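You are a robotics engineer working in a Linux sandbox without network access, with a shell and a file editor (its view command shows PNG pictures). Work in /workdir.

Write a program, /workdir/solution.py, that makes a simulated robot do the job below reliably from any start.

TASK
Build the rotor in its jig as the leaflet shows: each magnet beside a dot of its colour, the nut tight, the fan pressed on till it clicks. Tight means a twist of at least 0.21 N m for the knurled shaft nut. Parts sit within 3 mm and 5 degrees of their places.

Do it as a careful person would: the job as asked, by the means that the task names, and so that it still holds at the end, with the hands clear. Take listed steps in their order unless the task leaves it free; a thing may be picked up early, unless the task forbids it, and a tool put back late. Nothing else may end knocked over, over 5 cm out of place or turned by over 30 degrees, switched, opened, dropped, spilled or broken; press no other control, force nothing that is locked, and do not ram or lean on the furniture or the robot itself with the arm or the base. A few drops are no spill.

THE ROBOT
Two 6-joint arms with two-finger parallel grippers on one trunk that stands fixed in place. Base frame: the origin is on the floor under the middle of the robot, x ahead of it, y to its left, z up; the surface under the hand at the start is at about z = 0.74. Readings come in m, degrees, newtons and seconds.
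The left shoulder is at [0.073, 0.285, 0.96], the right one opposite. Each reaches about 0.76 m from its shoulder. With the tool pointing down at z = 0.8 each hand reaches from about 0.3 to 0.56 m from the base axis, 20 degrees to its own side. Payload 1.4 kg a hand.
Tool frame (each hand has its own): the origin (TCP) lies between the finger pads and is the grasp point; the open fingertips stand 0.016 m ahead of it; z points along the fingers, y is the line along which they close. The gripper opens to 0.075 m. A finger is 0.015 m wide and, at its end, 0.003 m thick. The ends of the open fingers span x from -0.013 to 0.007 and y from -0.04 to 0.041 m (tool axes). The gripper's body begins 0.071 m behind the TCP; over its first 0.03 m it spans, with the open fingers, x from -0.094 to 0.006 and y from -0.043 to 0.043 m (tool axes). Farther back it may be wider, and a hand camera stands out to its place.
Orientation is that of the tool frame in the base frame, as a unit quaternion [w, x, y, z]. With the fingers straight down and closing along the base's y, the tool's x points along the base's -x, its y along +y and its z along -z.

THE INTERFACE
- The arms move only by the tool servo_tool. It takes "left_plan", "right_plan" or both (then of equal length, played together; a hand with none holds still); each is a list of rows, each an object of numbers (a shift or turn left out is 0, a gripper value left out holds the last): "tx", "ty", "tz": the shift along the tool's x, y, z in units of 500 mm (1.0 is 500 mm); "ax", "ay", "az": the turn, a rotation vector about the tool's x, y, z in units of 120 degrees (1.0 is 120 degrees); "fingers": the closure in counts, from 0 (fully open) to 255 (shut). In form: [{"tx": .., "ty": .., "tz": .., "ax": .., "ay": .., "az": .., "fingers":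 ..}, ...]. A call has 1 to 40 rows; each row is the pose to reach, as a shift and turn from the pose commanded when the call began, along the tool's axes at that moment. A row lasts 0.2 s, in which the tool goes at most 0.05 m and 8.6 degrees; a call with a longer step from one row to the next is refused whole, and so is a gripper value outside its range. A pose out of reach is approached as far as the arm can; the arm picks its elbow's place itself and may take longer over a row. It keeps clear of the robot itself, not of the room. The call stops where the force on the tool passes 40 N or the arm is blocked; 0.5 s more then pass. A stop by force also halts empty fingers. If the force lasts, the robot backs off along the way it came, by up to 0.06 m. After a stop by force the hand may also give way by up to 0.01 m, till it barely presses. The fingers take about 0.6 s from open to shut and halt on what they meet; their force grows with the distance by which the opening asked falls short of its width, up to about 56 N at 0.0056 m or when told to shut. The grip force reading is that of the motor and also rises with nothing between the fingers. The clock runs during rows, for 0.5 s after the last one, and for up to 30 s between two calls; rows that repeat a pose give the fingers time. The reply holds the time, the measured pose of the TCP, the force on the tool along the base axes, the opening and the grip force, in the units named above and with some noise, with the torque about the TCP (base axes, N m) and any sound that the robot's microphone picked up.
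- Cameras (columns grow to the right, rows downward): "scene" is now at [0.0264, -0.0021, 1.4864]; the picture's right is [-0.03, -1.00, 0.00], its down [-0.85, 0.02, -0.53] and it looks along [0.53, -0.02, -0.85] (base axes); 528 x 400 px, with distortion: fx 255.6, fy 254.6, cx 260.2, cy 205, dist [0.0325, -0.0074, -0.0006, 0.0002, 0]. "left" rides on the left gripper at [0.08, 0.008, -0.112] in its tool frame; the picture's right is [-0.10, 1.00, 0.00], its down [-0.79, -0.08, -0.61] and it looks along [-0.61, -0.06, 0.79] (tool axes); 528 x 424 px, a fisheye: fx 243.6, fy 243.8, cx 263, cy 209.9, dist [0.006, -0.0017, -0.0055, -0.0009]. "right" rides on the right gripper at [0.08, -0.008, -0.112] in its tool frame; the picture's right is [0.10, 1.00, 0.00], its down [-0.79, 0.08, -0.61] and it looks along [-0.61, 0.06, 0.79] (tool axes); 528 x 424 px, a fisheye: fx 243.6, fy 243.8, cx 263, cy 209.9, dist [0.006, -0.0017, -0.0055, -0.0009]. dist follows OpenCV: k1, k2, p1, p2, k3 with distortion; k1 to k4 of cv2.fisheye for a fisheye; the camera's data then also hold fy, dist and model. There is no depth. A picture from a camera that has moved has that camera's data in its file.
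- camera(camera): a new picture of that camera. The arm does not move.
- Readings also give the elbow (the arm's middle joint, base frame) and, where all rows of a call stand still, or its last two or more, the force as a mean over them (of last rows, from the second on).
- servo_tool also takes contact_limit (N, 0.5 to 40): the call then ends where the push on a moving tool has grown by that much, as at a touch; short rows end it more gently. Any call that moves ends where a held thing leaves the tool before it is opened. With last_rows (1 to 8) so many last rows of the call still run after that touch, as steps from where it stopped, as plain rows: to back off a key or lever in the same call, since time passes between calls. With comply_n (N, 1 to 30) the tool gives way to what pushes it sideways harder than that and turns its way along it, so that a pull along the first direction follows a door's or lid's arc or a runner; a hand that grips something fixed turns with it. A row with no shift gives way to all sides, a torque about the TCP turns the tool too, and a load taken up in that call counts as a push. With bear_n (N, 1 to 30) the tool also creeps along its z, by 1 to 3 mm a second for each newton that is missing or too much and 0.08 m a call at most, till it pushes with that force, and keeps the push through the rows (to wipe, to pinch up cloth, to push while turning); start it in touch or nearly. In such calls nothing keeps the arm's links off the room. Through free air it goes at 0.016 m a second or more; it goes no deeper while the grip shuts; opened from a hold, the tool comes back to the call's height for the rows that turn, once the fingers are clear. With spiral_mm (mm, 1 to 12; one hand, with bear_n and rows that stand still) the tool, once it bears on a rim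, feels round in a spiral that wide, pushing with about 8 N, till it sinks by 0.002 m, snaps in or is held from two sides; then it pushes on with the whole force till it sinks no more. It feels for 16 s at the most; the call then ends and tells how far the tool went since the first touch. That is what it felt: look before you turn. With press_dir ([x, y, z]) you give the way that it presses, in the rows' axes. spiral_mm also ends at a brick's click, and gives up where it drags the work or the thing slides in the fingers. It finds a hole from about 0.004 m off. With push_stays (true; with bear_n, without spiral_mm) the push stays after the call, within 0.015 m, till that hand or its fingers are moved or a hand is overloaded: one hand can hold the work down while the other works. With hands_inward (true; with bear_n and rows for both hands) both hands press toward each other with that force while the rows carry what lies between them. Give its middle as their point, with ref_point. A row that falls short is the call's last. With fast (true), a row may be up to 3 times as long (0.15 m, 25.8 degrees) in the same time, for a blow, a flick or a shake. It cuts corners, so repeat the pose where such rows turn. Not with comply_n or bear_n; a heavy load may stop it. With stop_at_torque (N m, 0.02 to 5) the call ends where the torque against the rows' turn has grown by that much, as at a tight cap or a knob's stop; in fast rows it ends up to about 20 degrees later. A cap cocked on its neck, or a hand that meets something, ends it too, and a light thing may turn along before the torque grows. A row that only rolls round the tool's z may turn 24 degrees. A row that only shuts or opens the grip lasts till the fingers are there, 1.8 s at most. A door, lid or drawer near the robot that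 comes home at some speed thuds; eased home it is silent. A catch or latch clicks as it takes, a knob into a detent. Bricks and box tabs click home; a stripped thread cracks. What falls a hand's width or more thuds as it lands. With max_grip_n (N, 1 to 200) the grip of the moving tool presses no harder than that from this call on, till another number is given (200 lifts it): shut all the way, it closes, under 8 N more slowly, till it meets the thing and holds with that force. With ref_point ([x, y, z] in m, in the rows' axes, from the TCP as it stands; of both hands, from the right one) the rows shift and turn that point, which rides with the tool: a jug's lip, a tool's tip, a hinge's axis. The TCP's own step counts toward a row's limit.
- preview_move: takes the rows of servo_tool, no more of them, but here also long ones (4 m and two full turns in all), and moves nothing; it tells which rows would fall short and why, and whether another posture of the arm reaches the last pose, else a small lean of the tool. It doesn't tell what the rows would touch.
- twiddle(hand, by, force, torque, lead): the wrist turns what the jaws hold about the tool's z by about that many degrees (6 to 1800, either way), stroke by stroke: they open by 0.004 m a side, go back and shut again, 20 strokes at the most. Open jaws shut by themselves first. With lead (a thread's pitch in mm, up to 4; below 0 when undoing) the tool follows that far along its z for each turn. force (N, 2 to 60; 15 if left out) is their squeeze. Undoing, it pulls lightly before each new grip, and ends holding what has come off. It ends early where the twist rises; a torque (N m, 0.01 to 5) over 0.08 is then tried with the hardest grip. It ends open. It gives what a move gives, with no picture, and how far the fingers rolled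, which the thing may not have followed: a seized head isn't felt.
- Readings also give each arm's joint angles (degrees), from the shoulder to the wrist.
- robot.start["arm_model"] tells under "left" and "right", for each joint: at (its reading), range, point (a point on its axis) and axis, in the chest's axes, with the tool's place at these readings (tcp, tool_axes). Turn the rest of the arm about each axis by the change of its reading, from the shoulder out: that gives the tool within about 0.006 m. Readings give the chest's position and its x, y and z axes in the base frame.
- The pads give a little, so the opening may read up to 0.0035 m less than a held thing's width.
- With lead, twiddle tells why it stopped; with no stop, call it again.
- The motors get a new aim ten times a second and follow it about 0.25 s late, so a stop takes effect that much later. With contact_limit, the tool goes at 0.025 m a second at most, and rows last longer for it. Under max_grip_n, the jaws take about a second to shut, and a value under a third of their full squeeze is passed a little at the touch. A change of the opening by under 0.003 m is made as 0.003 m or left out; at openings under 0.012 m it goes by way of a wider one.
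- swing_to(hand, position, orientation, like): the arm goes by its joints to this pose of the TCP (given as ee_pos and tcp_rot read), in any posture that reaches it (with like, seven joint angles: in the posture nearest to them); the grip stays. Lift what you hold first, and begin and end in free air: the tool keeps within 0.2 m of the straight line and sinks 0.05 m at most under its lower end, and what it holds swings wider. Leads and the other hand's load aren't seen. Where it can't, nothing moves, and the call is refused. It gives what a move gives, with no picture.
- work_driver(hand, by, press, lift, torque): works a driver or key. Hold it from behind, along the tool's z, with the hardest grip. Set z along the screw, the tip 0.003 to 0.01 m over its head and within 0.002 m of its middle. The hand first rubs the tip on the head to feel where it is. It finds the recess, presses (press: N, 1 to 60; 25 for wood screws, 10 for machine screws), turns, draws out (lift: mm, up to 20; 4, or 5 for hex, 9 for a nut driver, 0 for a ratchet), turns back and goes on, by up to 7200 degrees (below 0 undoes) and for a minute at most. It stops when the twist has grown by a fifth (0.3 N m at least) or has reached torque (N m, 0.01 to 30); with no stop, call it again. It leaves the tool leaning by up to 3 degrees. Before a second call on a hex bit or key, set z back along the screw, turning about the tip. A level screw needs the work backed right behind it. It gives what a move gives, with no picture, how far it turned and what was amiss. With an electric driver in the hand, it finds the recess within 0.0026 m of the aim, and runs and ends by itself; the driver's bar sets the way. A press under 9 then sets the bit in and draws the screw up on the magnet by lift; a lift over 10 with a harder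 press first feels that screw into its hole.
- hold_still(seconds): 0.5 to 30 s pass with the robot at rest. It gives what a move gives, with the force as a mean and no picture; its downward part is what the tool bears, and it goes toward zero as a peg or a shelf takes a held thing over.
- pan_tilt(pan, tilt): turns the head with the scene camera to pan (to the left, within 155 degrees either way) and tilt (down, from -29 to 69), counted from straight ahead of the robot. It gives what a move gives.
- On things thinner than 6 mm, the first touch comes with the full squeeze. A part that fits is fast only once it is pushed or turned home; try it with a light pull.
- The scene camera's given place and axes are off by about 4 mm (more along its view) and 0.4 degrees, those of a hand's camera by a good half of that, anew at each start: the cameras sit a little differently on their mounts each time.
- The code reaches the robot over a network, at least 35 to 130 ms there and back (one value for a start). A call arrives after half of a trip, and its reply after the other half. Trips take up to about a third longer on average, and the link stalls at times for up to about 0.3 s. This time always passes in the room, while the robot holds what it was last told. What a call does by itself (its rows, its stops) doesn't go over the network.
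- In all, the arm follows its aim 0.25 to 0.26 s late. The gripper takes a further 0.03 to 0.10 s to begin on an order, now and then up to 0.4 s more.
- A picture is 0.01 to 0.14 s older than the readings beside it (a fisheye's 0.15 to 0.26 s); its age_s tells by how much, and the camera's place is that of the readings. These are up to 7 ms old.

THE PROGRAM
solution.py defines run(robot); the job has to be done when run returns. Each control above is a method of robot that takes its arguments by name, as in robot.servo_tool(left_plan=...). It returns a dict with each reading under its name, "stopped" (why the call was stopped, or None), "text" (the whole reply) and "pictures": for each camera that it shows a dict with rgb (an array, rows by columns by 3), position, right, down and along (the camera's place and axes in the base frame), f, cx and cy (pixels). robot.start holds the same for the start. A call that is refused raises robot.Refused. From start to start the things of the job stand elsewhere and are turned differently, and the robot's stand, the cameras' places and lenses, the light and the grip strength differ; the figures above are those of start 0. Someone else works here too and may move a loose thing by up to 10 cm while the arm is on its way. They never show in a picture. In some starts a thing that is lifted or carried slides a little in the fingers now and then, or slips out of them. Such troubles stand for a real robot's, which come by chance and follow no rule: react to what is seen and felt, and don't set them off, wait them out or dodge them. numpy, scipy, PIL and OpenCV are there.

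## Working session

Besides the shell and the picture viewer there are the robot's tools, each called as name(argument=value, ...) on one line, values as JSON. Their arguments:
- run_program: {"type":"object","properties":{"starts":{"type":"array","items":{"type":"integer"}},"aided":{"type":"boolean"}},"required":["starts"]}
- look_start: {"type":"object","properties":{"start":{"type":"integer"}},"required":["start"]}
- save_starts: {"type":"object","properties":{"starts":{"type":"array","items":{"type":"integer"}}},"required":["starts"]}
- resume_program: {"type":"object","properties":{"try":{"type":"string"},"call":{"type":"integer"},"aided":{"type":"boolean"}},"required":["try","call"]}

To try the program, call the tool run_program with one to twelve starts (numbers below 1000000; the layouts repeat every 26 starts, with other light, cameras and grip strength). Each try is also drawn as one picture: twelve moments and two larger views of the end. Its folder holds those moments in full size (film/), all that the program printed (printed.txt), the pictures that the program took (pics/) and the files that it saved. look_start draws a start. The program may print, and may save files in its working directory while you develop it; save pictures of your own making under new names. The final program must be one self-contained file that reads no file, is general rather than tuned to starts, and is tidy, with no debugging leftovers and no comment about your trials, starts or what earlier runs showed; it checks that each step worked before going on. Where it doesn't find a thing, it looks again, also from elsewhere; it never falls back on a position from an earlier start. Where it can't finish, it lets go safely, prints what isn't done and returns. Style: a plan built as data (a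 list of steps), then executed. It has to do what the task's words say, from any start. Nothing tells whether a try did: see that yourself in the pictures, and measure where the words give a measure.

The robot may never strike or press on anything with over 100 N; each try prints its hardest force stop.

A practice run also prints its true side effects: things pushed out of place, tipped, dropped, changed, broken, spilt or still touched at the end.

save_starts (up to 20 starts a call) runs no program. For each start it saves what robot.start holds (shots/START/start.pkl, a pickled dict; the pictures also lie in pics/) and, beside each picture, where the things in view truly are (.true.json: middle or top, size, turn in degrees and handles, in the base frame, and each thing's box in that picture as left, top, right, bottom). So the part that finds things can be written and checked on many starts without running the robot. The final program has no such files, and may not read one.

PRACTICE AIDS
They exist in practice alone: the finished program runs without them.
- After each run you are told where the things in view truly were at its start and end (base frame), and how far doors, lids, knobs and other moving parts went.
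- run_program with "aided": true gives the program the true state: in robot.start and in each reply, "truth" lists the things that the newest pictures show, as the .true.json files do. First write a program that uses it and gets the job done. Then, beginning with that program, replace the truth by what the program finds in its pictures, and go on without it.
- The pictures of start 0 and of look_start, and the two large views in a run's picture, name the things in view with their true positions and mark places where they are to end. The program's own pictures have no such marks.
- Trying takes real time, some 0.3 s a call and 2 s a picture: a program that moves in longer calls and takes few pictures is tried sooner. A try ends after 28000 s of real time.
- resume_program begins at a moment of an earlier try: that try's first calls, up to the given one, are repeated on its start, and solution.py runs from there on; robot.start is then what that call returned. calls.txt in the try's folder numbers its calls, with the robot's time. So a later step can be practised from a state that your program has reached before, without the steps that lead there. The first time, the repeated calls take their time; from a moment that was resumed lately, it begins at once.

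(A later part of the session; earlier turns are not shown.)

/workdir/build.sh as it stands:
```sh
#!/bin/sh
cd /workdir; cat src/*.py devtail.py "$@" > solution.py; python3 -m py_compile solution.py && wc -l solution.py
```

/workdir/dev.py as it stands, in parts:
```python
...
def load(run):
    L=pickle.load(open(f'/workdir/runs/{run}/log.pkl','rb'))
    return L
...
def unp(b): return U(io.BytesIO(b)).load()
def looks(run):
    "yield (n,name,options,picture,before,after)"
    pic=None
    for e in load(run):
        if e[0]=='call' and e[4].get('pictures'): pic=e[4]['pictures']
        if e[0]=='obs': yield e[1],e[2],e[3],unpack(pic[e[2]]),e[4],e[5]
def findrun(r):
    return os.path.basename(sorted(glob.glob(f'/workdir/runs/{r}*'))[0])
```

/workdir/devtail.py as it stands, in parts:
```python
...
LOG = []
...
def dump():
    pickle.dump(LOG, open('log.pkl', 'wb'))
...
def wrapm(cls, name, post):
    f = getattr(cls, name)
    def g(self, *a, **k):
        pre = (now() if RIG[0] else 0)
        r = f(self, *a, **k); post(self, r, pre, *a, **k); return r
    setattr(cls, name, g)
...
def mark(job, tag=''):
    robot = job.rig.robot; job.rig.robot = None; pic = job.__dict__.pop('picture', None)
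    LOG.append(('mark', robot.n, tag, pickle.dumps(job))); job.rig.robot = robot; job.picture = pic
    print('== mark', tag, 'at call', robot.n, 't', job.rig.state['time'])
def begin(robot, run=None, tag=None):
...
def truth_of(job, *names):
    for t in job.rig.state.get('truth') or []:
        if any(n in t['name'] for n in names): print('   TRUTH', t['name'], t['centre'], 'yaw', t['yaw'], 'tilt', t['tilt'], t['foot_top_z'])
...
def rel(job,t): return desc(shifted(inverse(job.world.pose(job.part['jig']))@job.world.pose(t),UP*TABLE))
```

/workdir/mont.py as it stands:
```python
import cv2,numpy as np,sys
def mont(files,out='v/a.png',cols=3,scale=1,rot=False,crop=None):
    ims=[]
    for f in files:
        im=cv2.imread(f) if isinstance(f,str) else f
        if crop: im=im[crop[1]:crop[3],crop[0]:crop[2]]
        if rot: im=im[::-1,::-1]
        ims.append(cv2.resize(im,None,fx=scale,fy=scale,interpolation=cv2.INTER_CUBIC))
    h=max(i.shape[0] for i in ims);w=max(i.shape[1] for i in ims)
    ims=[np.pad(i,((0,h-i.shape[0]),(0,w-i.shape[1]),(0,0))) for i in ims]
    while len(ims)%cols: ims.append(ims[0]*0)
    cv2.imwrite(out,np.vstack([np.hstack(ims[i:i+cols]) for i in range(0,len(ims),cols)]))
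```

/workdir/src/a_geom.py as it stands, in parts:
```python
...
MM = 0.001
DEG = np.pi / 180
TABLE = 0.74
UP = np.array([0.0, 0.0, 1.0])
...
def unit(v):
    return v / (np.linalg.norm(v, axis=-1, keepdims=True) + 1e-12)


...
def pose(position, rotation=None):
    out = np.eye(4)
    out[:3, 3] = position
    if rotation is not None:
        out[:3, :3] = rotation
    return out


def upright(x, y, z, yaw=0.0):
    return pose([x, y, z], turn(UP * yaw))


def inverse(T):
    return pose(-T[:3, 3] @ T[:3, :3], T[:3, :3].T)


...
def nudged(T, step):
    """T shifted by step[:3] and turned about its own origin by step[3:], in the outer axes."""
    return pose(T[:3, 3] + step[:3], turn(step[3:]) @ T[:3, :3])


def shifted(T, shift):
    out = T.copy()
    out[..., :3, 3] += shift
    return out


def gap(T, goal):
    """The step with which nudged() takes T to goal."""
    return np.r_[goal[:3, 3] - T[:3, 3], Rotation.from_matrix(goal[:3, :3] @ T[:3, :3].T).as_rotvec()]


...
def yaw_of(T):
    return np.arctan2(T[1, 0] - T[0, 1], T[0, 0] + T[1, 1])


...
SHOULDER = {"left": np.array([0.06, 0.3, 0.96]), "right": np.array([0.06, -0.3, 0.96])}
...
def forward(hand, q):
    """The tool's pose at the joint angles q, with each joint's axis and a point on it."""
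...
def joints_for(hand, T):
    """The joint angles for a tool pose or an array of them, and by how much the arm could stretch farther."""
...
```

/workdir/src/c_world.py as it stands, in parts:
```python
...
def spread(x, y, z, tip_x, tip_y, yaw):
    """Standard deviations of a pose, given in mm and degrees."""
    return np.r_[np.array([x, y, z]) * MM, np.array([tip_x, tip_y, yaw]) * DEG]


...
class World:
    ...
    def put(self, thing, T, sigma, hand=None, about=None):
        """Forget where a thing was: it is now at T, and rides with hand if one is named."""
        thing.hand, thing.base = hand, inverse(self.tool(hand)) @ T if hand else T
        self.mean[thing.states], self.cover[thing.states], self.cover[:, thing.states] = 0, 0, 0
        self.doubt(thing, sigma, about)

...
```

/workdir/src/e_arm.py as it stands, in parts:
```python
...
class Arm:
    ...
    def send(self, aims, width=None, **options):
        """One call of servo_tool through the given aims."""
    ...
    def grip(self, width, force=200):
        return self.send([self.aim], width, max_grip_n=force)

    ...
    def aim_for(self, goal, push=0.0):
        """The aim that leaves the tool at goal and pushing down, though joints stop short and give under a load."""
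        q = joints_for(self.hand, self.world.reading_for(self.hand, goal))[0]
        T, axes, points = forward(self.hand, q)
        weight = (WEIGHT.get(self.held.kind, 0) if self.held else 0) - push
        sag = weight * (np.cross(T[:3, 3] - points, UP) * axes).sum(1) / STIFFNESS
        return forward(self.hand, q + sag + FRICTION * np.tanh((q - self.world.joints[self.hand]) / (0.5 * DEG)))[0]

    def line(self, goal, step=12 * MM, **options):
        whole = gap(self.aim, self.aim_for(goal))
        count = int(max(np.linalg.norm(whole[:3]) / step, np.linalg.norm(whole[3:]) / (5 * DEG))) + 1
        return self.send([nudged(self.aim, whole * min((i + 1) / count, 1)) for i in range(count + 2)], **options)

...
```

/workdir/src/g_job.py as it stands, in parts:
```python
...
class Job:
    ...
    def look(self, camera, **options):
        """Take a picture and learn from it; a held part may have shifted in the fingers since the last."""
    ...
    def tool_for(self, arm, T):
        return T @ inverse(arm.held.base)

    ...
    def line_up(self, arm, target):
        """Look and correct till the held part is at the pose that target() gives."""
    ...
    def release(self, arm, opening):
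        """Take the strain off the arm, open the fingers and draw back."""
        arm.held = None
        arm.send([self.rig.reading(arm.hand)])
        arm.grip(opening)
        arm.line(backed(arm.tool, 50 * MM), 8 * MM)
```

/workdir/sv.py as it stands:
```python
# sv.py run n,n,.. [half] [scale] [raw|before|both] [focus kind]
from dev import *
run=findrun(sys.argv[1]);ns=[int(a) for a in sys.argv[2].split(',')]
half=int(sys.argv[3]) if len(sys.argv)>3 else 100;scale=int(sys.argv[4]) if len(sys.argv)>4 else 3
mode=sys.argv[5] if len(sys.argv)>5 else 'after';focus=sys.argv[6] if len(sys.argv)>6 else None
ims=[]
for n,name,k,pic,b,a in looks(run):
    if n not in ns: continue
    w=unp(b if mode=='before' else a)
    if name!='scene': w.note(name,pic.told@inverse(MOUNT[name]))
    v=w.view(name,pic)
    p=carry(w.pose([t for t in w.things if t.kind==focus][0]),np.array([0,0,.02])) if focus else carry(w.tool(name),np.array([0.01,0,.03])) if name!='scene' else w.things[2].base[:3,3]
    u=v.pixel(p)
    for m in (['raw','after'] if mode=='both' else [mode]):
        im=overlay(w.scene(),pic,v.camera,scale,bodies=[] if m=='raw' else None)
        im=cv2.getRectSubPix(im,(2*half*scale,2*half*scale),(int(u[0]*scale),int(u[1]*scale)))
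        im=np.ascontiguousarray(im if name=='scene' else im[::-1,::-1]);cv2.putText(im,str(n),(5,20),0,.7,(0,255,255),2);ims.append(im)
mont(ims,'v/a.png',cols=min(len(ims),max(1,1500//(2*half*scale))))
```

```bash
cd /workdir; head -30 runs/028_start9/printed.txt | cut -c1-190
```

```text
fan (np.float64(0.6055133103513741), 'right', Grip(tips=0.0025, width=0.054, room=0.018000000000000002, force=15)) [ 0.41  0.41 -0.82]
 #584 send r {'max_grip_n': np.int64(200)} t 828.0 F [-1.7, -0.7, -0.9] M [0.03, -0.01, 0.03] w 71.6 g 0.2 None []
 #586 look right 0.1s [ 1.17  2.08  2.33  0.69 -0.05 -0.38] ho61 ji51 fa94 co38 re68 bl0 re42 bl54
 #588 look right 0.1s [ 0.4   0.35  1.36  0.03 -0.12  0.04] ho20 ji38 fa88 co34 bl0 re18 bl42
 #590 settle 2 calls True [ 0.2  -0.34  0.33] [ 0.22 -0.2   0.2 ]
 #591 look right 0.1s [-0.11 -0.02 -0.19 -0.    0.03 -0.01] ho20 ji34 fa90 co30 re18 bl42
 #592 send r {'max_grip_n': np.int64(15)} t 838.6 F [-3.0, 0.4, -0.5] M [-0.01, 0.03, 0.01] w 53.1 g 13.3 None []
 #594 look right 0.1s [ 0.34 -0.09  0.4   0.02 -0.07 -0.05] ho25 ji49 fa87 co35 bl0 re38 bl32 held fan [-0.1  -0.03  0.69  0.42 -0.22  0.03]
 #598 look right 0.1s [-0.35 -0.36 -0.21 -0.05  0.09 -0.01] ji67 st94 fa73 co56 held fan [-0.07  0.15 -0.08 -0.03  0.02 -0.02]
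 #608 settle 10 calls False [-1.56 -1.01 -3.56] [-0.22  0.59 -0.1 ]
 #609 look right 0.1s [ 0.22 -0.52 -0.05 -0.05 -0.01 -0.07] ji69 st94 fa82 co55 held fan [ 0.04  0.15 -0.1   0.01  0.02 -0.  ]
 #612 settle 3 calls True [ 0.12 -0.2  -0.47] [ 0.02  0.27 -0.  ]
 #613 look right 0.1s [ 0.38 -0.62  0.06 -0.04 -0.03 -0.1 ] ji74 st100 fa75 co55 held fan [ 0.03  0.08 -0.04  0.04 -0.   -0.  ]
 #613 settle 0 calls True [-0.18 -0.21 -0.23] [-0.11  0.23 -0.03]
 #615 look right 0.1s [ 0.31  0.1   1.14  0.08 -0.11 -0.01] ji72 st97 fa82 co52 held fan [ 0.02  0.07 -0.01  0.04  0.03 -0.  ]
 #617 look right 0.1s [ 0.13 -0.02  0.42  0.03 -0.04 -0.01] ji72 st91 fa82 co52 held fan [ 0.01  0.09 -0.01  0.04  0.08 -0.  ]
 #619 look right 0.1s [-0.42 -0.67 -1.14 -0.14  0.16 -0.04] ji78 st100 fa80 co51 held fan [ 0.02  0.05 -0.02 -0.08  0.13  0.01]
 #624 settle 5 calls True [ 0.58  0.29 -0.65] [ 0.25 -0.46 -0.02]
 #626 look right 0.1s [-0.07  0.24  0.33  0.04 -0.01  0.02] ji77 st97 fa80 co52 held fan [ 0.    0.04 -0.02 -0.05  0.09  0.  ]
 #628 look right 0.1s [ 0.11  0.12  0.55  0.05 -0.04 -0.  ] ji78 st94 fa30 co55 held fan [-0. -0. -0. -0.  0. -0.]
 #628 look right 0.1s [-0.03 -0.03  0.09  0.    0.   -0.  ] ji78 st97 fa78 co54 held fan [-0.46 -0.34  0.12 -2.98  4.01  0.11]
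 #630 look right 0.1s [-0.74 -0.19 -1.32 -0.13  0.18  0.06] ji77 st100 fa82 co43 held fan [-0.07 -0.07  0.05 -0.14  0.19  0.04]
 #634 settle 4 calls True [ 0.14  0.3  -0.11] [ 0.31 -0.28 -0.09]
 #636 look right 0.2s [ 0.13  0.84  1.09  0.12 -0.12  0.06] ji76 st94 fa82 co49 held fan [-0.01 -0.03  0.01 -0.04  0.09 -0.1 ]
 #638 look right 0.1s [ 0.09  0.38  0.42  0.07 -0.05  0.03] ji78 st94 fa26 co48 held fan [-0. -0.  0. -0.  0. -0.]
 #638 look right 0.1s [-0.02  0.02  0.04  0.   -0.    0.01] ji75 st94 fa76 co47 held fan [-0.59 -0.19  0.36 -1.83  3.37 -0.26]
 #640 look right 0.2s [-0.72 -0.13 -1.45 -0.1   0.19  0.03] ji77 st91 fa79 co51 held fan [-0.09 -0.05  0.06 -0.18  0.22  0.05]
 #642 settle 2 calls True [-0.36 -0.02 -0.61] [ 0.5  -0.5  -0.03]
 #644 look right 0.2s [ 0.43  0.24  1.02  0.07 -0.14 -0.  ] ji80 st94 fa89 co43 held fan [ 0.    0.01  0.02 -0.09  0.08  0.1 ]
 #646 look right 0.2s [ 0.17  0.15  0.45  0.06 -0.06  0.01] ji82 st94 fa40 co46 held fan [-0. -0.  0. -0.  0. -0.]
```

```bash
cd /workdir && cat > t14.py <<'EOF'
from dev import *
run=findrun(sys.argv[1]);kind=sys.argv[2]
tr={e[1]:e[4] for e in load(run) if e[0]=='call'}
last=None
for n,name,k,pic,b,a in looks(run):
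    w=unp(a);t=[t for t in w.things if t.kind==kind]
    if not t: continue
    T=inverse(w.pose([t for t in w.things if t.kind=='jig'][0]))@w.pose(t[0])
    x=[(q['centre'],q['tilt'],q['foot_top_z']) for q in tr[n].get('truth') or [] if kind in q['name']]
    p=tr.get(n-1,{})
    print(n,(T[:3,3]*1e3).round(1),(T[:2,2]/DEG).round(1),x,p.get(name+'_force'))
EOF
python3 t14.py 028 fan | head -24; python3 sv.py 028 613,617,619,628 70 4 both fan
```

```text
586 [  36.1 -313.6   -0.3] [-0.   0.1] [([0.57, -0.314, 0.747], 0, [0.74, 0.755])] [3.3, -1.1, 0.1]
588 [  36.2 -313.6   -0.3] [-0.   0.1] [([0.57, -0.314, 0.747], 0, [0.74, 0.755])] [-2.2, 1.1, 1.7]
591 [  36.1 -313.6   -0.3] [-0.   0.1] [([0.57, -0.314, 0.747], 0, [0.74, 0.755])] [-0.8, -1.1, 0.9]
594 [  35.7 -313.3   18.7] [ 0.1 -0.1] [([0.568, -0.313, 0.765], 1, [0.757, 0.773])] [0.4, -0.5, -1.8]
598 [  3.2   0.7 143.4] [0.1 0.1] [([0.537, 0.0, 0.891], 1, [0.883, 0.899])] [1.6, 1.4, 0.6]
609 [  3.2   1.2 136.9] [-0.2 -0.1] [([0.537, 0.001, 0.885], 0, [0.877, 0.892])] [-2.1, -1.2, -0.2]
613 [  1.4   0.3 133.8] [0.1 0.1] [([0.535, 0.0, 0.881], 1, [0.874, 0.889])] [-1.1, -2.1, 0.0]
615 [  3.    1.5 128.6] [0.3 0.1] [([0.536, 0.001, 0.877], 1, [0.869, 0.885])] [-5.7, -3.0, 3.6]
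617 [  3.1   1.8 128.6] [0.3 0.1] [([0.537, 0.001, 0.877], 1, [0.869, 0.885])] [-4.0, -2.4, 5.9]
619 [  0.4   0.1 134.3] [1.  0.7] [([0.534, 0.0, 0.881], 2, [0.873, 0.89])] [-1.3, -0.2, -2.2]
626 [  3.2   2.  129.3] [0.5 0.3] [([0.537, 0.001, 0.877], 1, [0.869, 0.885])] [1.1, 0.4, 6.1]
628 [  4.3   3.  128.3] [-0.1 -0.1] [([0.537, 0.002, 0.877], 5, [0.867, 0.887])] [-0.2, -0.2, 7.3]
628 [  3.8   2.6 128.5] [3.8 3. ] [([0.537, 0.002, 0.877], 5, [0.867, 0.887])] [-0.2, -0.2, 7.3]
630 [  2.8   1.5 134.1] [0.9 1. ] [([0.536, 0.001, 0.882], 2, [0.873, 0.89])] [3.4, 1.5, -1.1]
636 [  4.5   2.5 130.1] [0.3 0.5] [([0.537, 0.002, 0.878], 1, [0.87, 0.887])] [-0.3, 0.1, 0.5]
638 [  6.    4.  129.1] [-0.2  0.1] [([0.538, 0.003, 0.878], 4, [0.868, 0.887])] [-1.8, -0.9, 6.6]
638 [  5.4   3.8 129.5] [3.2 1.9] [([0.538, 0.003, 0.878], 4, [0.868, 0.887])] [-1.8, -0.9, 6.6]
640 [  3.1   0.7 134.7] [1.2 0.8] [([0.536, 0.0, 0.882], 3, [0.873, 0.891])] [2.7, 2.1, -0.5]
644 [  4.6   1.1 130.4] [0.4 0.3] [([0.537, 0.0, 0.879], 2, [0.87, 0.887])] [0.4, -0.7, 0.5]
646 [  6.5   3.5 129.1] [-0.3 -0.4] [([0.538, 0.002, 0.878], 3, [0.868, 0.887])] [-1.9, -0.8, 7.6]
646 [  6.1   3.2 129.3] [2.4 1.5] [([0.538, 0.002, 0.878], 3, [0.868, 0.887])] [-1.9, -0.8, 7.6]
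648 [  3.7   1.1 134.5] [1.6 1.5] [([0.537, -0.001, 0.882], 3, [0.873, 0.891])] [2.0, 1.7, -1.4]
652 [  5.3   3.1 129.6] [0.8 0.9] [([0.538, 0.001, 0.878], 2, [0.869, 0.886])] [-0.6, -0.4, 1.6]
654 [  6.4   4.6 129.3] [0.1 0.4] [([0.539, 0.003, 0.877], 4, [0.868, 0.887])] [-2.8, -1.5, 6.8]
```

View /workdir/v/a.png

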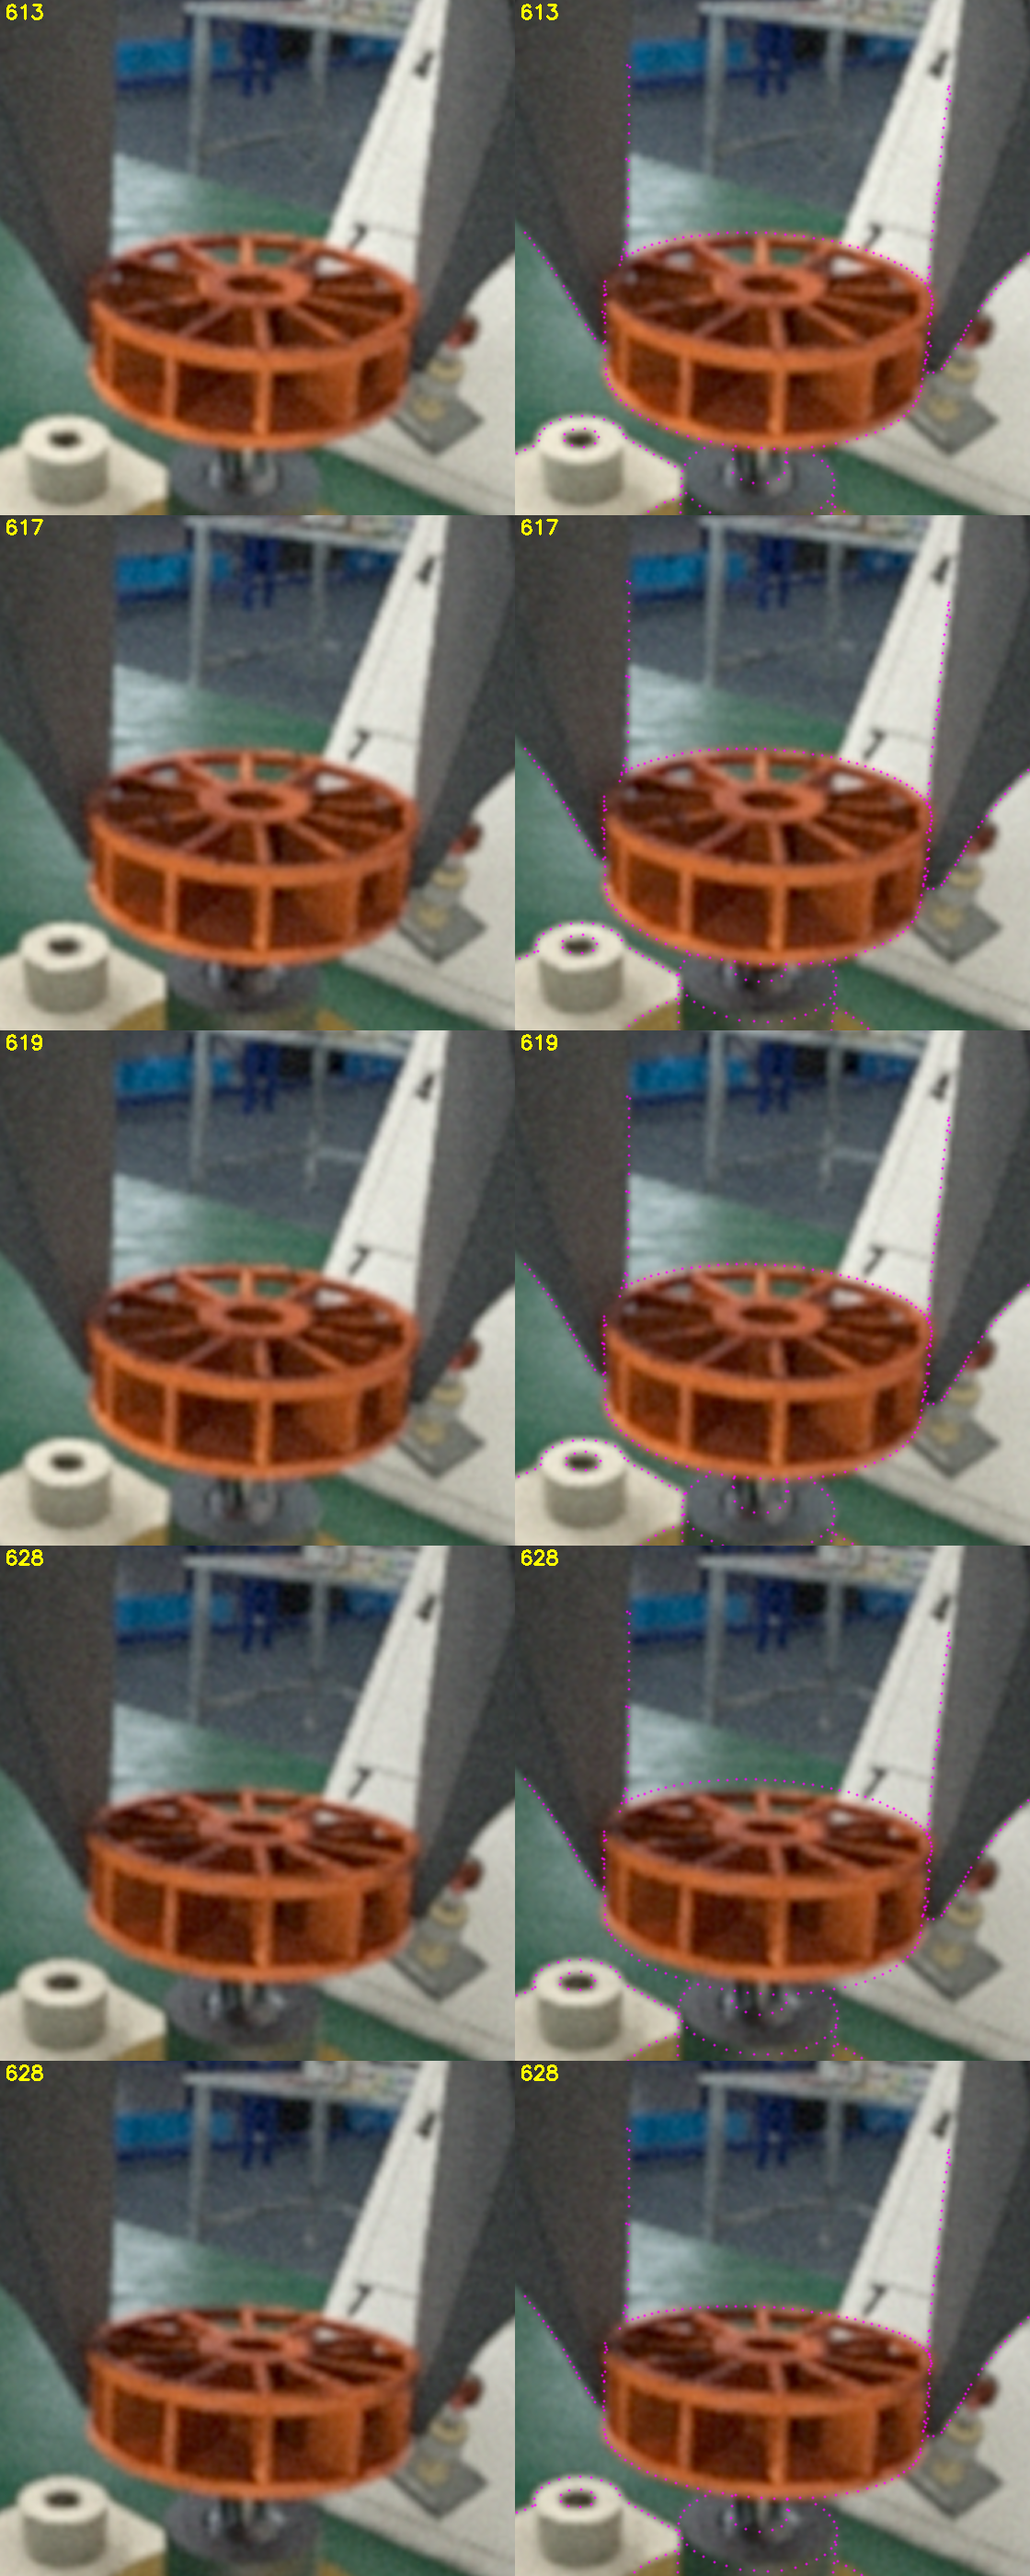

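```bash
cd /workdir && df -h . | tail -1; du -sh runs/028_start9; cat >> devtail.py <<'EOF'
def quiet_mark(job, r, n, *a, **k):
    robot = job.rig.robot; job.rig.robot = None; pic = job.__dict__.pop('picture', None)
    LOG.append(('mark', robot.n, robot.n, pickle.dumps(job))); job.rig.robot = robot; job.picture = pic
wrapm(Job, 'look', quiet_mark)
EOF
cat > x9.py <<'EOF'
def run(robot):
    job=begin(robot,'027_start9','f200');job.rig.robot.n=613
    import io
    class U(pickle.Unpickler):
        def find_class(self, m, n): return globals()[n] if m=='sol' else super().find_class(m, n)
    L=pickle.load(open('/workdir/runs/028_start9/log.pkl','rb'))
    w=U(io.BytesIO([e for e in L if e[0]=='obs' and e[1]==613][-1][5])).load()
    job.world=job.rig.world=w
    for a in job.arms.values(): a.world=w
    job.part={t.kind:t for t in w.things};job.rotor=job.part['core'];arm=job.arms['right'];fan=arm.held=job.part['fan']
    arm.aim=[e for e in L if e[0]=='aim' and e[1]<=613][-1][3]
    try:
        job.look('right');print(rel(job,fan));truth_of(job,'fan')
        arm.grip(0,45)
        job.look('right');print(rel(job,fan));truth_of(job,'fan')
        y=yaw_of(w.pose(fan))
        at=lambda h: w.pose(job.rotor)@upright(0,0,h-55*MM,y-yaw_of(w.pose(job.rotor)))
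        job.line_up(arm,lambda: at(133*MM))
        arm.line(job.tool_for(arm,at(128*MM)),2*MM);job.look('right');print(rel(job,fan));truth_of(job,'fan','collared')
        for push in (2,4,6,9,12,15,18,21):
            h=w.pose(fan)[2,3]-TABLE
            goal=arm.aim_for(job.tool_for(arm,at(h)),push);whole=gap(arm.aim,goal)
            r=arm.send([nudged(arm.aim,whole*min(i/3,1)) for i in range(1,7)]);print('push',push,'F',r['right_force'],'M',r['right_torque'],r['right_width'])
            job.look('right');print(rel(job,fan));truth_of(job,'fan','collared')
    except Exception: traceback.print_exc()
    dump()
EOF
./build.sh x9.py
```

```text
/dev/vda        252G  2.0G   80G   3% /
39M	runs/028_start9
1318 solution.py
```

resume_program(try="028_start9", call=613, aided=true)

```text
start 9: the program ran to its end; ended at 885 s after 23 calls; force stops 1, the hardest at 51 N; side effects: mr core is still touched; mr ring is still touched; mr fan is still touched; picture: runs/029_start9/film.png
truly, at the start (base frame, m): collared shaft middle [0.519, 0.345, 0.797], turned -77.0 degrees; slotted core middle [0.424, 0.107, 0.756], turned -126.0 degrees; brass end ring middle [0.643, 0.009, 0.747], turned -53.0 degrees; red magnet middle [0.394, -0.132, 0.761], turned -84.0 degrees; blue magnet middle [0.399, -0.179, 0.761], turned -84.0 degrees; red magnet middle [0.404, -0.225, 0.761], turned -84.0 degrees; blue magnet middle [0.442, -0.127, 0.761], turned -84.0 degrees; red magnet middle [0.447, -0.174, 0.761], turned -84.0 degrees; blue magnet middle [0.452, -0.22, 0.761], turned -84.0 degrees; knurled shaft nut middle [0.51, -0.173, 0.746], turned -123.0 degrees; cooling fan middle [0.57, -0.314, 0.747], turned 54.0 degrees; shaft holder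 middle [0.605, 0.14, 0.754], turned -90.0 degrees; magnet holder middle [0.423, -0.176, 0.747], turned -84.0 degrees
truly, at the end (base frame, m): collared shaft middle [0.536, 0.001, 0.814], turned -93.0 degrees; slotted core middle [0.536, 0.001, 0.811], turned -93.0 degrees; brass end ring middle [0.537, 0.002, 0.834], turned 177.0 degrees; knurled shaft nut middle [0.537, 0.002, 0.846], turned -102.0 degrees; cooling fan middle [0.537, 0.002, 0.86], turned 42.0 degrees; shaft holder middle [0.605, 0.14, 0.754], turned -90.0 degrees; magnet holder middle [0.423, -0.176, 0.747], turned -84.0 degrees; leaflet middle [0.802, -0.08, 0.873], turned -91.0 degrees
TH collared shaft [0.536, 0.001, 0.814] yaw -96.0 tilt 2 [0.756, 0.872]
   TRUTH cooling fan [0.538, 0.003, 0.873] yaw 43.0 tilt 15 [0.859, 0.888]
 #632 send r {} t 881.6 F [-0.3, 0.7, 24.4] M [-0.03, 0.01, 0.02] w 52.8 g 42.6 None ['heard: snap']
push 12 F [-0.3, 0.7, 24.4] M [-0.03, 0.01, 0.02] 0.0528
 #633 look right 0.2s [0. 0. 0. 0. 0. 0.] ji9 st0 fa1 co7 held fan [0. 0. 0. 0. 0. 0.]
 #633 look right 0.2s [0. 0. 0. 0. 0. 0.] ji10 st0 fa6 co8 held fan [0. 0. 0. 0. 0. 0.]
(-2.9 -1.6 82.2) tilt 2.1,1.3 yaw -10.0
   TRUTH collared shaft [0.535, 0.0, 0.814] yaw -94.0 tilt 0 [0.757, 0.871]
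   TRUTH cooling fan [0.535, 0.0, 0.86] yaw 41.0 tilt 0 [0.852, 0.868]
 #634 send r {} t 883.9 F [-10.4, -6.5, 14.5] M [0.06, -0.13, 0.07] w 51.9 g 38.3 stopped in row 4 (right hand): the force on the tool passed its limit at 51 N (the readings are from after the stop); the commanded pose is now the measured one ['stops so far: 1, the hardest at 51 N', 'stopped in row 4 (right hand): the force on the tool passed its limit at 51 N (the readings are from after the stop); the commanded pose is now the measured one']
push 15 F [-10.4, -6.5, 14.5] M [0.06, -0.13, 0.07] 0.0519
 #635 look right 0.2s [ 0.64  0.04  1.85  0.16 -0.23 -0.01] ji80 st59 fa0 co34 held fan [-0.02 -0.01  0.01 -0.01  0.02 -0.01]
 #635 look right 0.1s [-0.05 -0.05  0.1   0.01 -0.03  0.01] ji81 st68 fa0 co33 held fan [-0.01 -0.01  0.01 -0.    0.   -0.  ]
(10.2 8.5 89.0) tilt -2.2,-2.1 yaw -10.0
   TRUTH collared shaft [0.536, 0.001, 0.814] yaw -93.0 tilt 2 [0.756, 0.872]
   TRUTH cooling fan [0.537, 0.002, 0.86] yaw 42.0 tilt 2 [0.852, 0.869]
Traceback (most recent call last):
  File "solution.py", line 1315, in run
    r=arm.send([nudged(arm.aim,whole*min(i/3,1)) for i in range(1,7)]);print('push',push,'F',r['right_force'],'M',r['right_torque'],r['right_width'])
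  File "solution.py", line 1239, in g
    r = f(self, *a, **k); post(self, r, pre, *a, **k); return r
  File "solution.py", line 828, in send
    reply = self.rig.call("servo_tool", **{self.hand + "_plan": rows}, **options)
  File "solution.py", line 795, in call
    reply = getattr(self.robot, control)(**arguments)
  File "solution.py", line 1221, in f
    r = getattr(self._r, name)(**k); self.n += 1
Refused: row 1 steps farther than a row can; nothing moved
```

```bash
cd /workdir; head -40 runs/029_start9/printed.txt | cut -c1-190
```

```text
 #614 look right 0.1s [-0.03  0.02  0.08  0.01  0.01 -0.01] ji72 st97 fa82 co54 held fan [ 0.01  0.04  0.03  0.07  0.01 -0.  ]
(1.5 0.0 133.9) tilt 0.1,0.0 yaw -10.0
   TRUTH cooling fan [0.535, 0.0, 0.881] yaw 44.0 tilt 1 [0.874, 0.889]
 #615 send r {'max_grip_n': np.int64(45)} t 862.3 F [-1.3, -0.6, -0.2] M [-0.02, -0.02, -0.01] w 52.8 g 42.5 None []
 #616 look right 0.1s [-0.09  0.08 -0.01  0.    0.01  0.02] ji75 st100 fa85 co56 held fan [ 0.02  0.09 -0.02  0.06 -0.02 -0.  ]
(2.0 0.3 133.7) tilt 0.0,-0.2 yaw -10.0
   TRUTH cooling fan [0.535, 0.0, 0.88] yaw 44.0 tilt 1 [0.872, 0.888]
 #617 look right 0.1s [-0.03  0.02  0.   -0.    0.    0.01] ji74 st100 fa80 co55 held fan [-0.    0.05 -0.    0.06 -0.   -0.  ]
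 #621 settle 4 calls True [0.64 0.21 0.31] [-0.09  0.16  0.08]
 #623 look right 0.1s [ 0.25  0.21  0.93  0.08 -0.09  0.01] ji72 st94 fa86 co56 held fan [ 0.04  0.05 -0.05  0.06 -0.02 -0.  ]
(3.0 1.4 129.0) tilt 0.2,-0.1 yaw -10.1
   TRUTH collared shaft [0.535, 0.0, 0.814] yaw -98.0 tilt 0 [0.757, 0.871]
   TRUTH cooling fan [0.537, 0.001, 0.877] yaw 44.0 tilt 1 [0.869, 0.885]
push 2 F [0.6, 0.7, 10.4] M [-0.1, 0.09, -0.01] 0.0528
 #625 look right 0.1s [ 0.45  0.17  0.98  0.09 -0.12 -0.02] ji74 st94 fa84 co50 held fan [ 0.04  0.05 -0.03  0.07 -0.02 -0.  ]
(3.1 1.7 129.0) tilt 0.1,-0.1 yaw -10.0
   TRUTH collared shaft [0.535, 0.0, 0.814] yaw -98.0 tilt 0 [0.757, 0.871]
   TRUTH cooling fan [0.537, 0.001, 0.877] yaw 44.0 tilt 1 [0.869, 0.885]
push 4 F [-4.6, -2.9, 16.1] M [-0.05, 0.11, 0.0] 0.0528
 #627 look right 0.1s [ 0.39  0.89  2.07  0.21 -0.21  0.05] ji71 st85 fa87 co52 held fan [ 0.02  0.03 -0.02  0.   -0.    0.  ]
(3.9 2.1 128.4) tilt 0.2,-0.2 yaw -10.0
   TRUTH collared shaft [0.536, 0.0, 0.814] yaw -98.0 tilt 1 [0.757, 0.871]
   TRUTH cooling fan [0.537, 0.001, 0.877] yaw 44.0 tilt 1 [0.869, 0.885]
push 6 F [-6.0, -2.6, 23.9] M [-0.13, 0.14, 0.01] 0.0528
 #629 look right 0.1s [ 1.89  1.41  4.22  0.4  -0.57  0.  ] ji70 st58 fa83 co48 held fan [ 0.02  0.02 -0.01 -0.03  0.03  0.  ]
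(4.5 2.6 127.6) tilt 0.2,-0.2 yaw -10.1
   TRUTH collared shaft [0.536, 0.0, 0.814] yaw -97.0 tilt 1 [0.756, 0.872]
   TRUTH cooling fan [0.537, 0.002, 0.877] yaw 44.0 tilt 1 [0.869, 0.885]
push 9 F [-3.4, -1.3, 27.5] M [0.15, -0.1, -0.05] 0.0528
 #631 look right 0.1s [0. 0. 0. 0. 0. 0.] ji11 st0 fa17 co4 held fan [0. 0. 0. 0. 0. 0.]
 #631 look right 0.1s [-0. -0.  0. -0.  0.  0.] ji9 st0 fa69 co5 held fan [-0.75  0.27  3.39 -7.81 11.86  0.71]
(1.2 3.2 114.9) tilt 12.8,8.2 yaw -9.1
   TRUTH collared shaft [0.536, 0.001, 0.814] yaw -96.0 tilt 2 [0.756, 0.872]
   TRUTH cooling fan [0.538, 0.003, 0.873] yaw 43.0 tilt 15 [0.859, 0.888]
 #632 send r {} t 881.6 F [-0.3, 0.7, 24.4] M [-0.03, 0.01, 0.02] w 52.8 g 42.6 None ['heard: snap']
push 12 F [-0.3, 0.7, 24.4] M [-0.03, 0.01, 0.02] 0.0528
 #633 look right 0.2s [0. 0. 0. 0. 0. 0.] ji9 st0 fa1 co7 held fan [0. 0. 0. 0. 0. 0.]
 #633 look right 0.2s [0. 0. 0. 0. 0. 0.] ji10 st0 fa6 co8 held fan [0. 0. 0. 0. 0. 0.]
(-2.9 -1.6 82.2) tilt 2.1,1.3 yaw -10.0
   TRUTH collared shaft [0.535, 0.0, 0.814] yaw -94.0 tilt 0 [0.757, 0.871]
```

```bash
cd /workdir && cat > t15.py <<'EOF'
from dev import *
run=findrun(sys.argv[1]);L=load(run);lo,hi=int(sys.argv[2]),int(sys.argv[3])
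tr={e[1]:e[4] for e in L if e[0]=='call'}
for e in L:
    if e[0]=='aim' and lo<=e[1]<=hi:
        _,n,h,aim,rd,held,k=e
        q=joints_for(h,rd)[0];T,ax,pt=forward(h,q);r=tr[n]
        J=np.c_[np.cross(ax,T[:3,3]-pt),ax]
        tau=-J@np.r_[r[h+'_force'],r[h+'_torque']]
        print(n,'dx',(gap(rd,aim)[:3]*1e3).round(1),'dq',((joints_for(h,aim)[0]-q)/DEG).round(2),'tau',tau.round(2),'F',r[h+'_force'],'lever',(J[:,2]).round(3))
EOF
python3 t15.py 029 614 633
```

```text
615 dx [-0.6  0.9  3. ] dq [ 0.05 -0.68  0.75 -0.66 -0.25 -0.18] tau [-0.1  -0.19 -0.43 -0.33  0.01 -0.  ] F [-1.3, -0.6, -0.2] lever [ 0.   -0.54 -0.36 -0.11 -0.01  0.  ]
618 dx [-1.6  0.5  1.1] dq [ 0.09 -0.64  1.01 -0.73 -0.18 -0.17] tau [ 0.07  0.4   0.98  0.76 -0.02  0.01] F [2.9, 1.7, 0.4] lever [ 0.   -0.54 -0.36 -0.11 -0.01  0.  ]
619 dx [-1.   1.1  1.9] dq [ 0.09 -0.72  1.1  -1.   -0.24 -0.18] tau [-0.03  0.47  0.64  0.41  0.01 -0.01] F [1.3, 0.9, 0.7] lever [ 0.   -0.54 -0.36 -0.11 -0.01  0.  ]
620 dx [-0.5  1.2  2.1] dq [ 0.08 -0.57  0.78 -0.81 -0.23 -0.16] tau [ 0.07 -0.1   0.17  0.21 -0.03  0.01] F [1.0, 0.5, -0.3] lever [ 0.   -0.54 -0.36 -0.11 -0.01  0.  ]
621 dx [-0.2  1.3  2.3] dq [ 0.06 -0.52  0.66 -0.77 -0.26 -0.2 ] tau [-0.55  0.12 -0.22 -0.27  0.18 -0.07] F [-1.7, 0.1, 0.4] lever [ 0.   -0.54 -0.36 -0.11 -0.01  0.  ]
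622 dx [-0.2 -0.1 -2.7] dq [-0.05 -0.02  0.69 -0.75 -0.23 -0.17] tau [ 0.32  1.85  0.86 -0.03 -0.08  0.01] F [-1.0, -1.3, 3.8] lever [ 0.   -0.54 -0.36 -0.11 -0.01  0.  ]
624 dx [-6.7 -5.5 -9.5] dq [-0.07  0.05  1.24  0.74  0.14 -0.16] tau [-0.14  5.56  3.8   1.18  0.09 -0.02] F [0.6, 0.7, 10.4] lever [ 0.   -0.54 -0.36 -0.11 -0.01  0.  ]
626 dx [-14.8  -9.5 -20.1] dq [ 0.14  0.61  1.77  2.17  0.5  -0.23] tau [-0.02  8.21  4.2   0.39  0.16 -0.06] F [-4.6, -2.9, 16.1] lever [ 0.   -0.54 -0.35 -0.11 -0.01  0.  ]
628 dx [-21.8 -14.9 -29.3] dq [ 0.11  1.34  1.82  3.94  0.72 -0.33] tau [-0.6  12.22  6.55  0.86  0.36 -0.08] F [-6.0, -2.6, 23.9] lever [ 0.   -0.54 -0.35 -0.1  -0.01  0.  ]
630 dx [-33.9 -25.2 -36.2] dq [-0.01  1.91  1.45  7.76  1.1  -0.42] tau [-0.37 14.65  8.75  2.12  0.4  -0.17] F [-3.4, -1.3, 27.5] lever [ 0.   -0.54 -0.35 -0.1  -0.01  0.  ]
632 dx [-52.2 -35.3 -50.9] dq [-0.06  1.41  1.89 13.03  0.81  0.24] tau [-0.43 12.94  8.94  3.66  0.27 -0.05] F [-0.3, 0.7, 24.4] lever [ 0.   -0.53 -0.37 -0.15 -0.01  0.  ]
```

```bash
cd /workdir && cat > t16.py <<'EOF'
from dev import *
rows=[]
for run in sorted(glob.glob('runs/0[12]*')):
    run=os.path.basename(run)
    try: L=load(run)
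    except Exception: continue
    tr={e[1]:e[4] for e in L if e[0]=='call'};ks={e[1]:e[3] for e in L if e[0]=='call'}
    for e in L:
        if e[0]=='aim' and len(e)==7:
            _,n,h,aim,rd,held,k=e
            if tr[n]['stopped'] or 'bear_n' in ks[n]: continue
            q=joints_for(h,rd)[0];T,ax,pt=forward(h,q);r=tr[n]
            J=np.c_[np.cross(ax,T[:3,3]-pt),ax]
            tau=-J@np.r_[r[h+'_force'],r[h+'_torque']]
            rows.append((run,n,held,(joints_for(h,aim)[0]-q)/DEG,tau,r[h+'_force'],gap(rd,aim)[:3]*1e3))
for held in (None,'core','shaft','ring','nut','fan','red','blue'):
    R=[r for r in rows if r[2]==held]
    if R: print(held,len(R),'dq',np.median([r[3] for r in R],0),'tau',np.median([r[4] for r in R],0),'F',np.median([r[5] for r in R],0),'dx',np.median([r[6] for r in R],0))
for r in rows:
    if r[5][2]>5: print(r[0],r[1],r[2],r[3],r[4],r[5],r[6])
EOF
python3 t16.py | cut -c1-220 | head -70
```

```text
None 728 dq [-0.01  0.01 -0.04  0.07  0.01  0.06] tau [-0.02 -0.   -0.03 -0.05  0.02  0.  ] F [-0.2 -0.3  0.1] dx [-0.03 -0.46 -0.38]
core 31 dq [ 0.01 -0.11 -0.39 -1.38 -0.03  0.24] tau [ 0.04 -2.02 -1.22 -0.34 -0.01  0.01] F [-0.1  0.  -3.8] dx [6.21 4.46 6.74]
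ring 20 dq [-0.    0.14 -0.16 -1.01  0.04 -0.2 ] tau [ 0.1  -0.29 -0.09 -0.04 -0.01 -0.01] F [ 0.05 -0.15 -0.35] dx [ 3.57 -1.67  1.86]
nut 25 dq [ 0.09  0.05 -0.02 -0.38  0.4   0.31] tau [ 0.1  -0.15  0.13  0.02 -0.03  0.03] F [ 0.6  0.2 -0.3] dx [1.5  1.2  1.15]
fan 76 dq [ 0.02 -0.62  0.89 -0.83 -0.15 -0.16] tau [-0.04  0.08  0.59  0.27  0.01 -0.01] F [0.8  0.45 0.  ] dx [-0.66  0.36  2.61]
red 22 dq [ 0.03 -0.24  0.37 -0.43 -0.25 -0.12] tau [ 0.05 -0.19 -0.14 -0.   -0.01 -0.  ] F [ 0.25  0.05 -0.25] dx [-0.21  0.66  0.03]
blue 180 dq [ 0.02  0.22 -0.21 -0.07 -0.08 -0.11] tau [-0.01 -0.23 -0.41 -0.26  0.03 -0.04] F [-1.2 -0.5 -0.2] dx [ 0.63  0.42 -1.33]
016_start9 175 core [-0.02  0.5  -0.08 -3.66 -0.13 -0.01] [ 0.06  2.24  0.75 -0.34  0.04 -0.04] [-2.2, -1.5, 5.2] [11.21  7.3   2.76]
022_start9 255 blue [-0.03  0.29  0.07 -0.68  0.23 -0.17] [0.36 3.41 2.51 0.84 0.08 0.04] [2.0, 0.4, 6.4] [ 2.28  0.07 -2.24]
022_start9 257 blue [ 0.03  0.62  0.79 -0.52  0.7  -0.3 ] [ 0.2   4.52  1.79 -0.4   0.28 -0.13] [-3.9, -2.9, 9.6] [-1.24 -2.83 -9.78]
022_start9 292 blue [-0.06  0.73 -0.59 -0.22 -0.04 -0.35] [0.55 4.16 2.76 0.73 0.07 0.01] [1.3, -0.4, 8.0] [ 2.57  0.65 -3.06]
022_start9 355 blue [-0.04  0.58 -0.3  -0.74 -0.32 -0.02] [ 0.55  3.32  2.05  0.44 -0.01  0.03] [0.5, -0.9, 6.5] [ 2.66  2.07 -2.43]
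022_start9 391 blue [-0.01  0.44  0.05 -0.92 -0.19  0.05] [ 0.87  3.18  2.21  0.64 -0.12  0.07] [1.8, -0.8, 6.1] [ 2.12  1.65 -2.93]
022_start9 393 blue [ 0.02  1.13 -0.13 -0.83 -0.16 -0.06] [-0.01  5.24  2.41 -0.11  0.28 -0.09] [-3.4, -2.1, 10.9] [ 1.44  1.45 -8.34]
022_start9 405 blue [-0.03  0.56 -0.42 -0.4  -0.11 -0.26] [0.28 2.94 2.07 0.65 0.1  0.02] [1.2, 0.1, 5.5] [ 2.43  1.21 -2.1 ]
022_start9 427 blue [ 0.04  0.79 -0.31 -0.69 -0.36 -0.12] [0.26 2.59 1.51 0.24 0.06 0.02] [-0.1, -0.7, 5.2] [ 1.84  2.49 -4.23]
024_start9 389 None [-0.03 -0.17  0.63  0.12  0.47  0.1 ] [0.34 3.14 2.32 1.   0.11 0.08] [3.0, 1.2, 5.4] [-1.56 -2.57 -2.26]
024_start9 411 None [ 0.05  0.4  -0.38  0.84  0.72  0.6 ] [-0.72  3.61  2.76  1.32  0.12 -0.15] [2.9, 3.3, 6.0] [-1.15 -2.54 -2.23]
025_start9 489 None [ 0.02  1.1  -1.47  1.7   0.34  0.74] [-0.36  4.35  3.08  1.22 -0.09 -0.13] [2.6, 2.4, 7.5] [-1.9  -2.   -3.98]
026_start9 524 None [ 0.04  0.29  0.15  1.15 -0.39  0.71] [-0.06  4.04  2.8   1.07 -0.17 -0.02] [2.6, 1.6, 7.0] [-5.35 -1.63 -4.89]
027_start9 534 None [ 0.   -0.03  0.54 -0.14  0.83  2.  ] [-0.14  3.23  2.54  1.08  0.13  0.32] [2.3, 1.2, 5.5] [-1.5  -1.94 -2.93]
027_start9 535 None [ 0.17 -0.08  0.61 -0.17  1.39  2.32] [0.29 3.04 2.4  0.99 0.01 0.39] [2.7, 0.4, 5.3] [-1.68 -1.75 -2.93]
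027_start9 553 None [ 0.11 -0.18  0.58 -0.22  1.24  2.7 ] [0.06 3.32 2.63 1.11 0.14 0.43] [2.7, 0.7, 5.7] [-1.37 -1.37 -1.67]
027_start9 568 None [-0.07 -0.06  0.33  0.5  -0.58 -0.42] [ 0.71  3.19  2.61  1.13 -0.12  0.06] [3.5, 0.8, 5.5] [-3.23 -1.06 -1.8 ]
027_start9 571 None [ 0.08 -0.05  0.16  0.79  1.02  2.32] [0.35 3.34 2.89 1.34 0.08 0.4 ] [4.0, 1.0, 5.6] [-3.22 -2.48 -1.9 ]
028_start9 616 fan [ 0.03 -0.27  1.79 -2.2  -0.02 -0.13] [-0.08  2.76  0.79 -0.51  0.09 -0.03] [-4.0, -2.4, 5.9] [ 0.38  0.54 -4.5 ]
028_start9 625 fan [ 0.02 -0.53  1.4  -1.65  0.06 -0.06] [ 0.14  3.29  2.38  0.81 -0.02  0.03] [1.1, 0.4, 6.1] [ 0.58  0.33 -0.61]
028_start9 627 fan [ 0.01 -0.2   1.07 -1.12  0.22 -0.13] [ 0.01  3.83  2.44  0.63  0.07 -0.01] [-0.2, -0.2, 7.3] [ 0.06 -0.69 -2.71]
028_start9 637 fan [ 0.04 -0.13  1.2  -0.91 -0.05  0.12] [-0.11  3.33  1.81  0.32  0.06 -0.02] [-1.8, -0.9, 6.6] [-2.28 -0.68 -4.59]
028_start9 645 fan [ 0.08  0.06  0.86 -0.46  0.08  0.37] [-0.2   3.83  2.2   0.56  0.1  -0.02] [-1.9, -0.8, 7.6] [-2.75 -0.72 -5.1 ]
028_start9 653 fan [ 0.01 -0.08  1.13 -0.88  0.21  0.32] [-0.21  3.37  1.65  0.35  0.15  0.01] [-2.8, -1.5, 6.8] [-2.1  -1.59 -4.54]
028_start9 683 fan [ 0.05  0.13  0.84 -0.53  0.69  0.38] [-0.06  2.71  1.45  0.47  0.09 -0.01] [-1.8, -1.1, 5.5] [-1.71 -2.45 -5.49]
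029_start9 624 fan [-0.07  0.05  1.24  0.74  0.14 -0.16] [-0.14  5.56  3.8   1.18  0.09 -0.02] [0.6, 0.7, 10.4] [-6.65 -5.49 -9.47]
029_start9 626 fan [ 0.14  0.61  1.77  2.17  0.5  -0.23] [-0.02  8.21  4.2   0.39  0.16 -0.06] [-4.6, -2.9, 16.1] [-14.77  -9.52 -20.11]
029_start9 628 fan [ 0.11  1.34  1.82  3.94  0.72 -0.33] [-0.6  12.22  6.55  0.86  0.36 -0.08] [-6.0, -2.6, 23.9] [-21.75 -14.94 -29.34]
029_start9 630 fan [-0.01  1.91  1.45  7.76  1.1  -0.42] [-0.37 14.65  8.75  2.12  0.4  -0.17] [-3.4, -1.3, 27.5] [-33.89 -25.17 -36.15]
029_start9 632 fan [-0.06  1.41  1.89 13.03  0.81  0.24] [-0.43 12.94  8.94  3.66  0.27 -0.05] [-0.3, 0.7, 24.4] [-52.15 -35.35 -50.88]
```

```bash
cd /workdir && sed -i 's/^STIFFNESS = .*/STIFFNESS = np.array([400, 400, 400, 14, 14, 14])/; s/^WEIGHT = .*/WEIGHT = {"shaft": 1.6, "core": 3.8, "ring": 0.9, "nut": 0.4}/' src/e_arm.py
python3 - <<'EOF'
s=open('x9.py').read()
a=s.index("    try:")
s=s[:a]+'''    try:
        arm.grip(0,30)
        y=yaw_of(w.pose(fan))
        at=lambda h: w.pose(job.rotor)@upright(0,0,h-55*MM,y-yaw_of(w.pose(job.rotor)))
        def tell(s): job.look('right');print(s,rel(job,fan),'axis',(inverse(w.pose(job.part['jig']))@at(129*MM))[:2,3]*1e3,job.rig.state['right_force']);truth_of(job,'fan','collared')
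        job.line_up(arm,lambda: at(133*MM));tell('up')
        out=unit((at(0)[:3,3]-SHOULDER['right'])*[1,1,0]);side=np.cross(UP,out)
        for a,b in ((-1,0),(-2,0),(-3,0),(-2,2),(-2,-2),(0,0)):
            g=job.tool_for(arm,shifted(at(128.5*MM),(a*out+b*side)*MM))
            arm.send([arm.aim_for(g,1)]*4);tell((a,b))
            if w.pose(fan)[2,3]-TABLE<126*MM: break
        mark(job,'tip')
        job.release(arm,72*MM);w.put(fan,at(127*MM),spread(1,1,4,3,3,1));tell('released')
        mark(job,'rest')
    except Exception: traceback.print_exc()
    dump()
'''
open('x9.py','w').write(s)
EOF
./build.sh x9.py
```

```text
1319 solution.py
```

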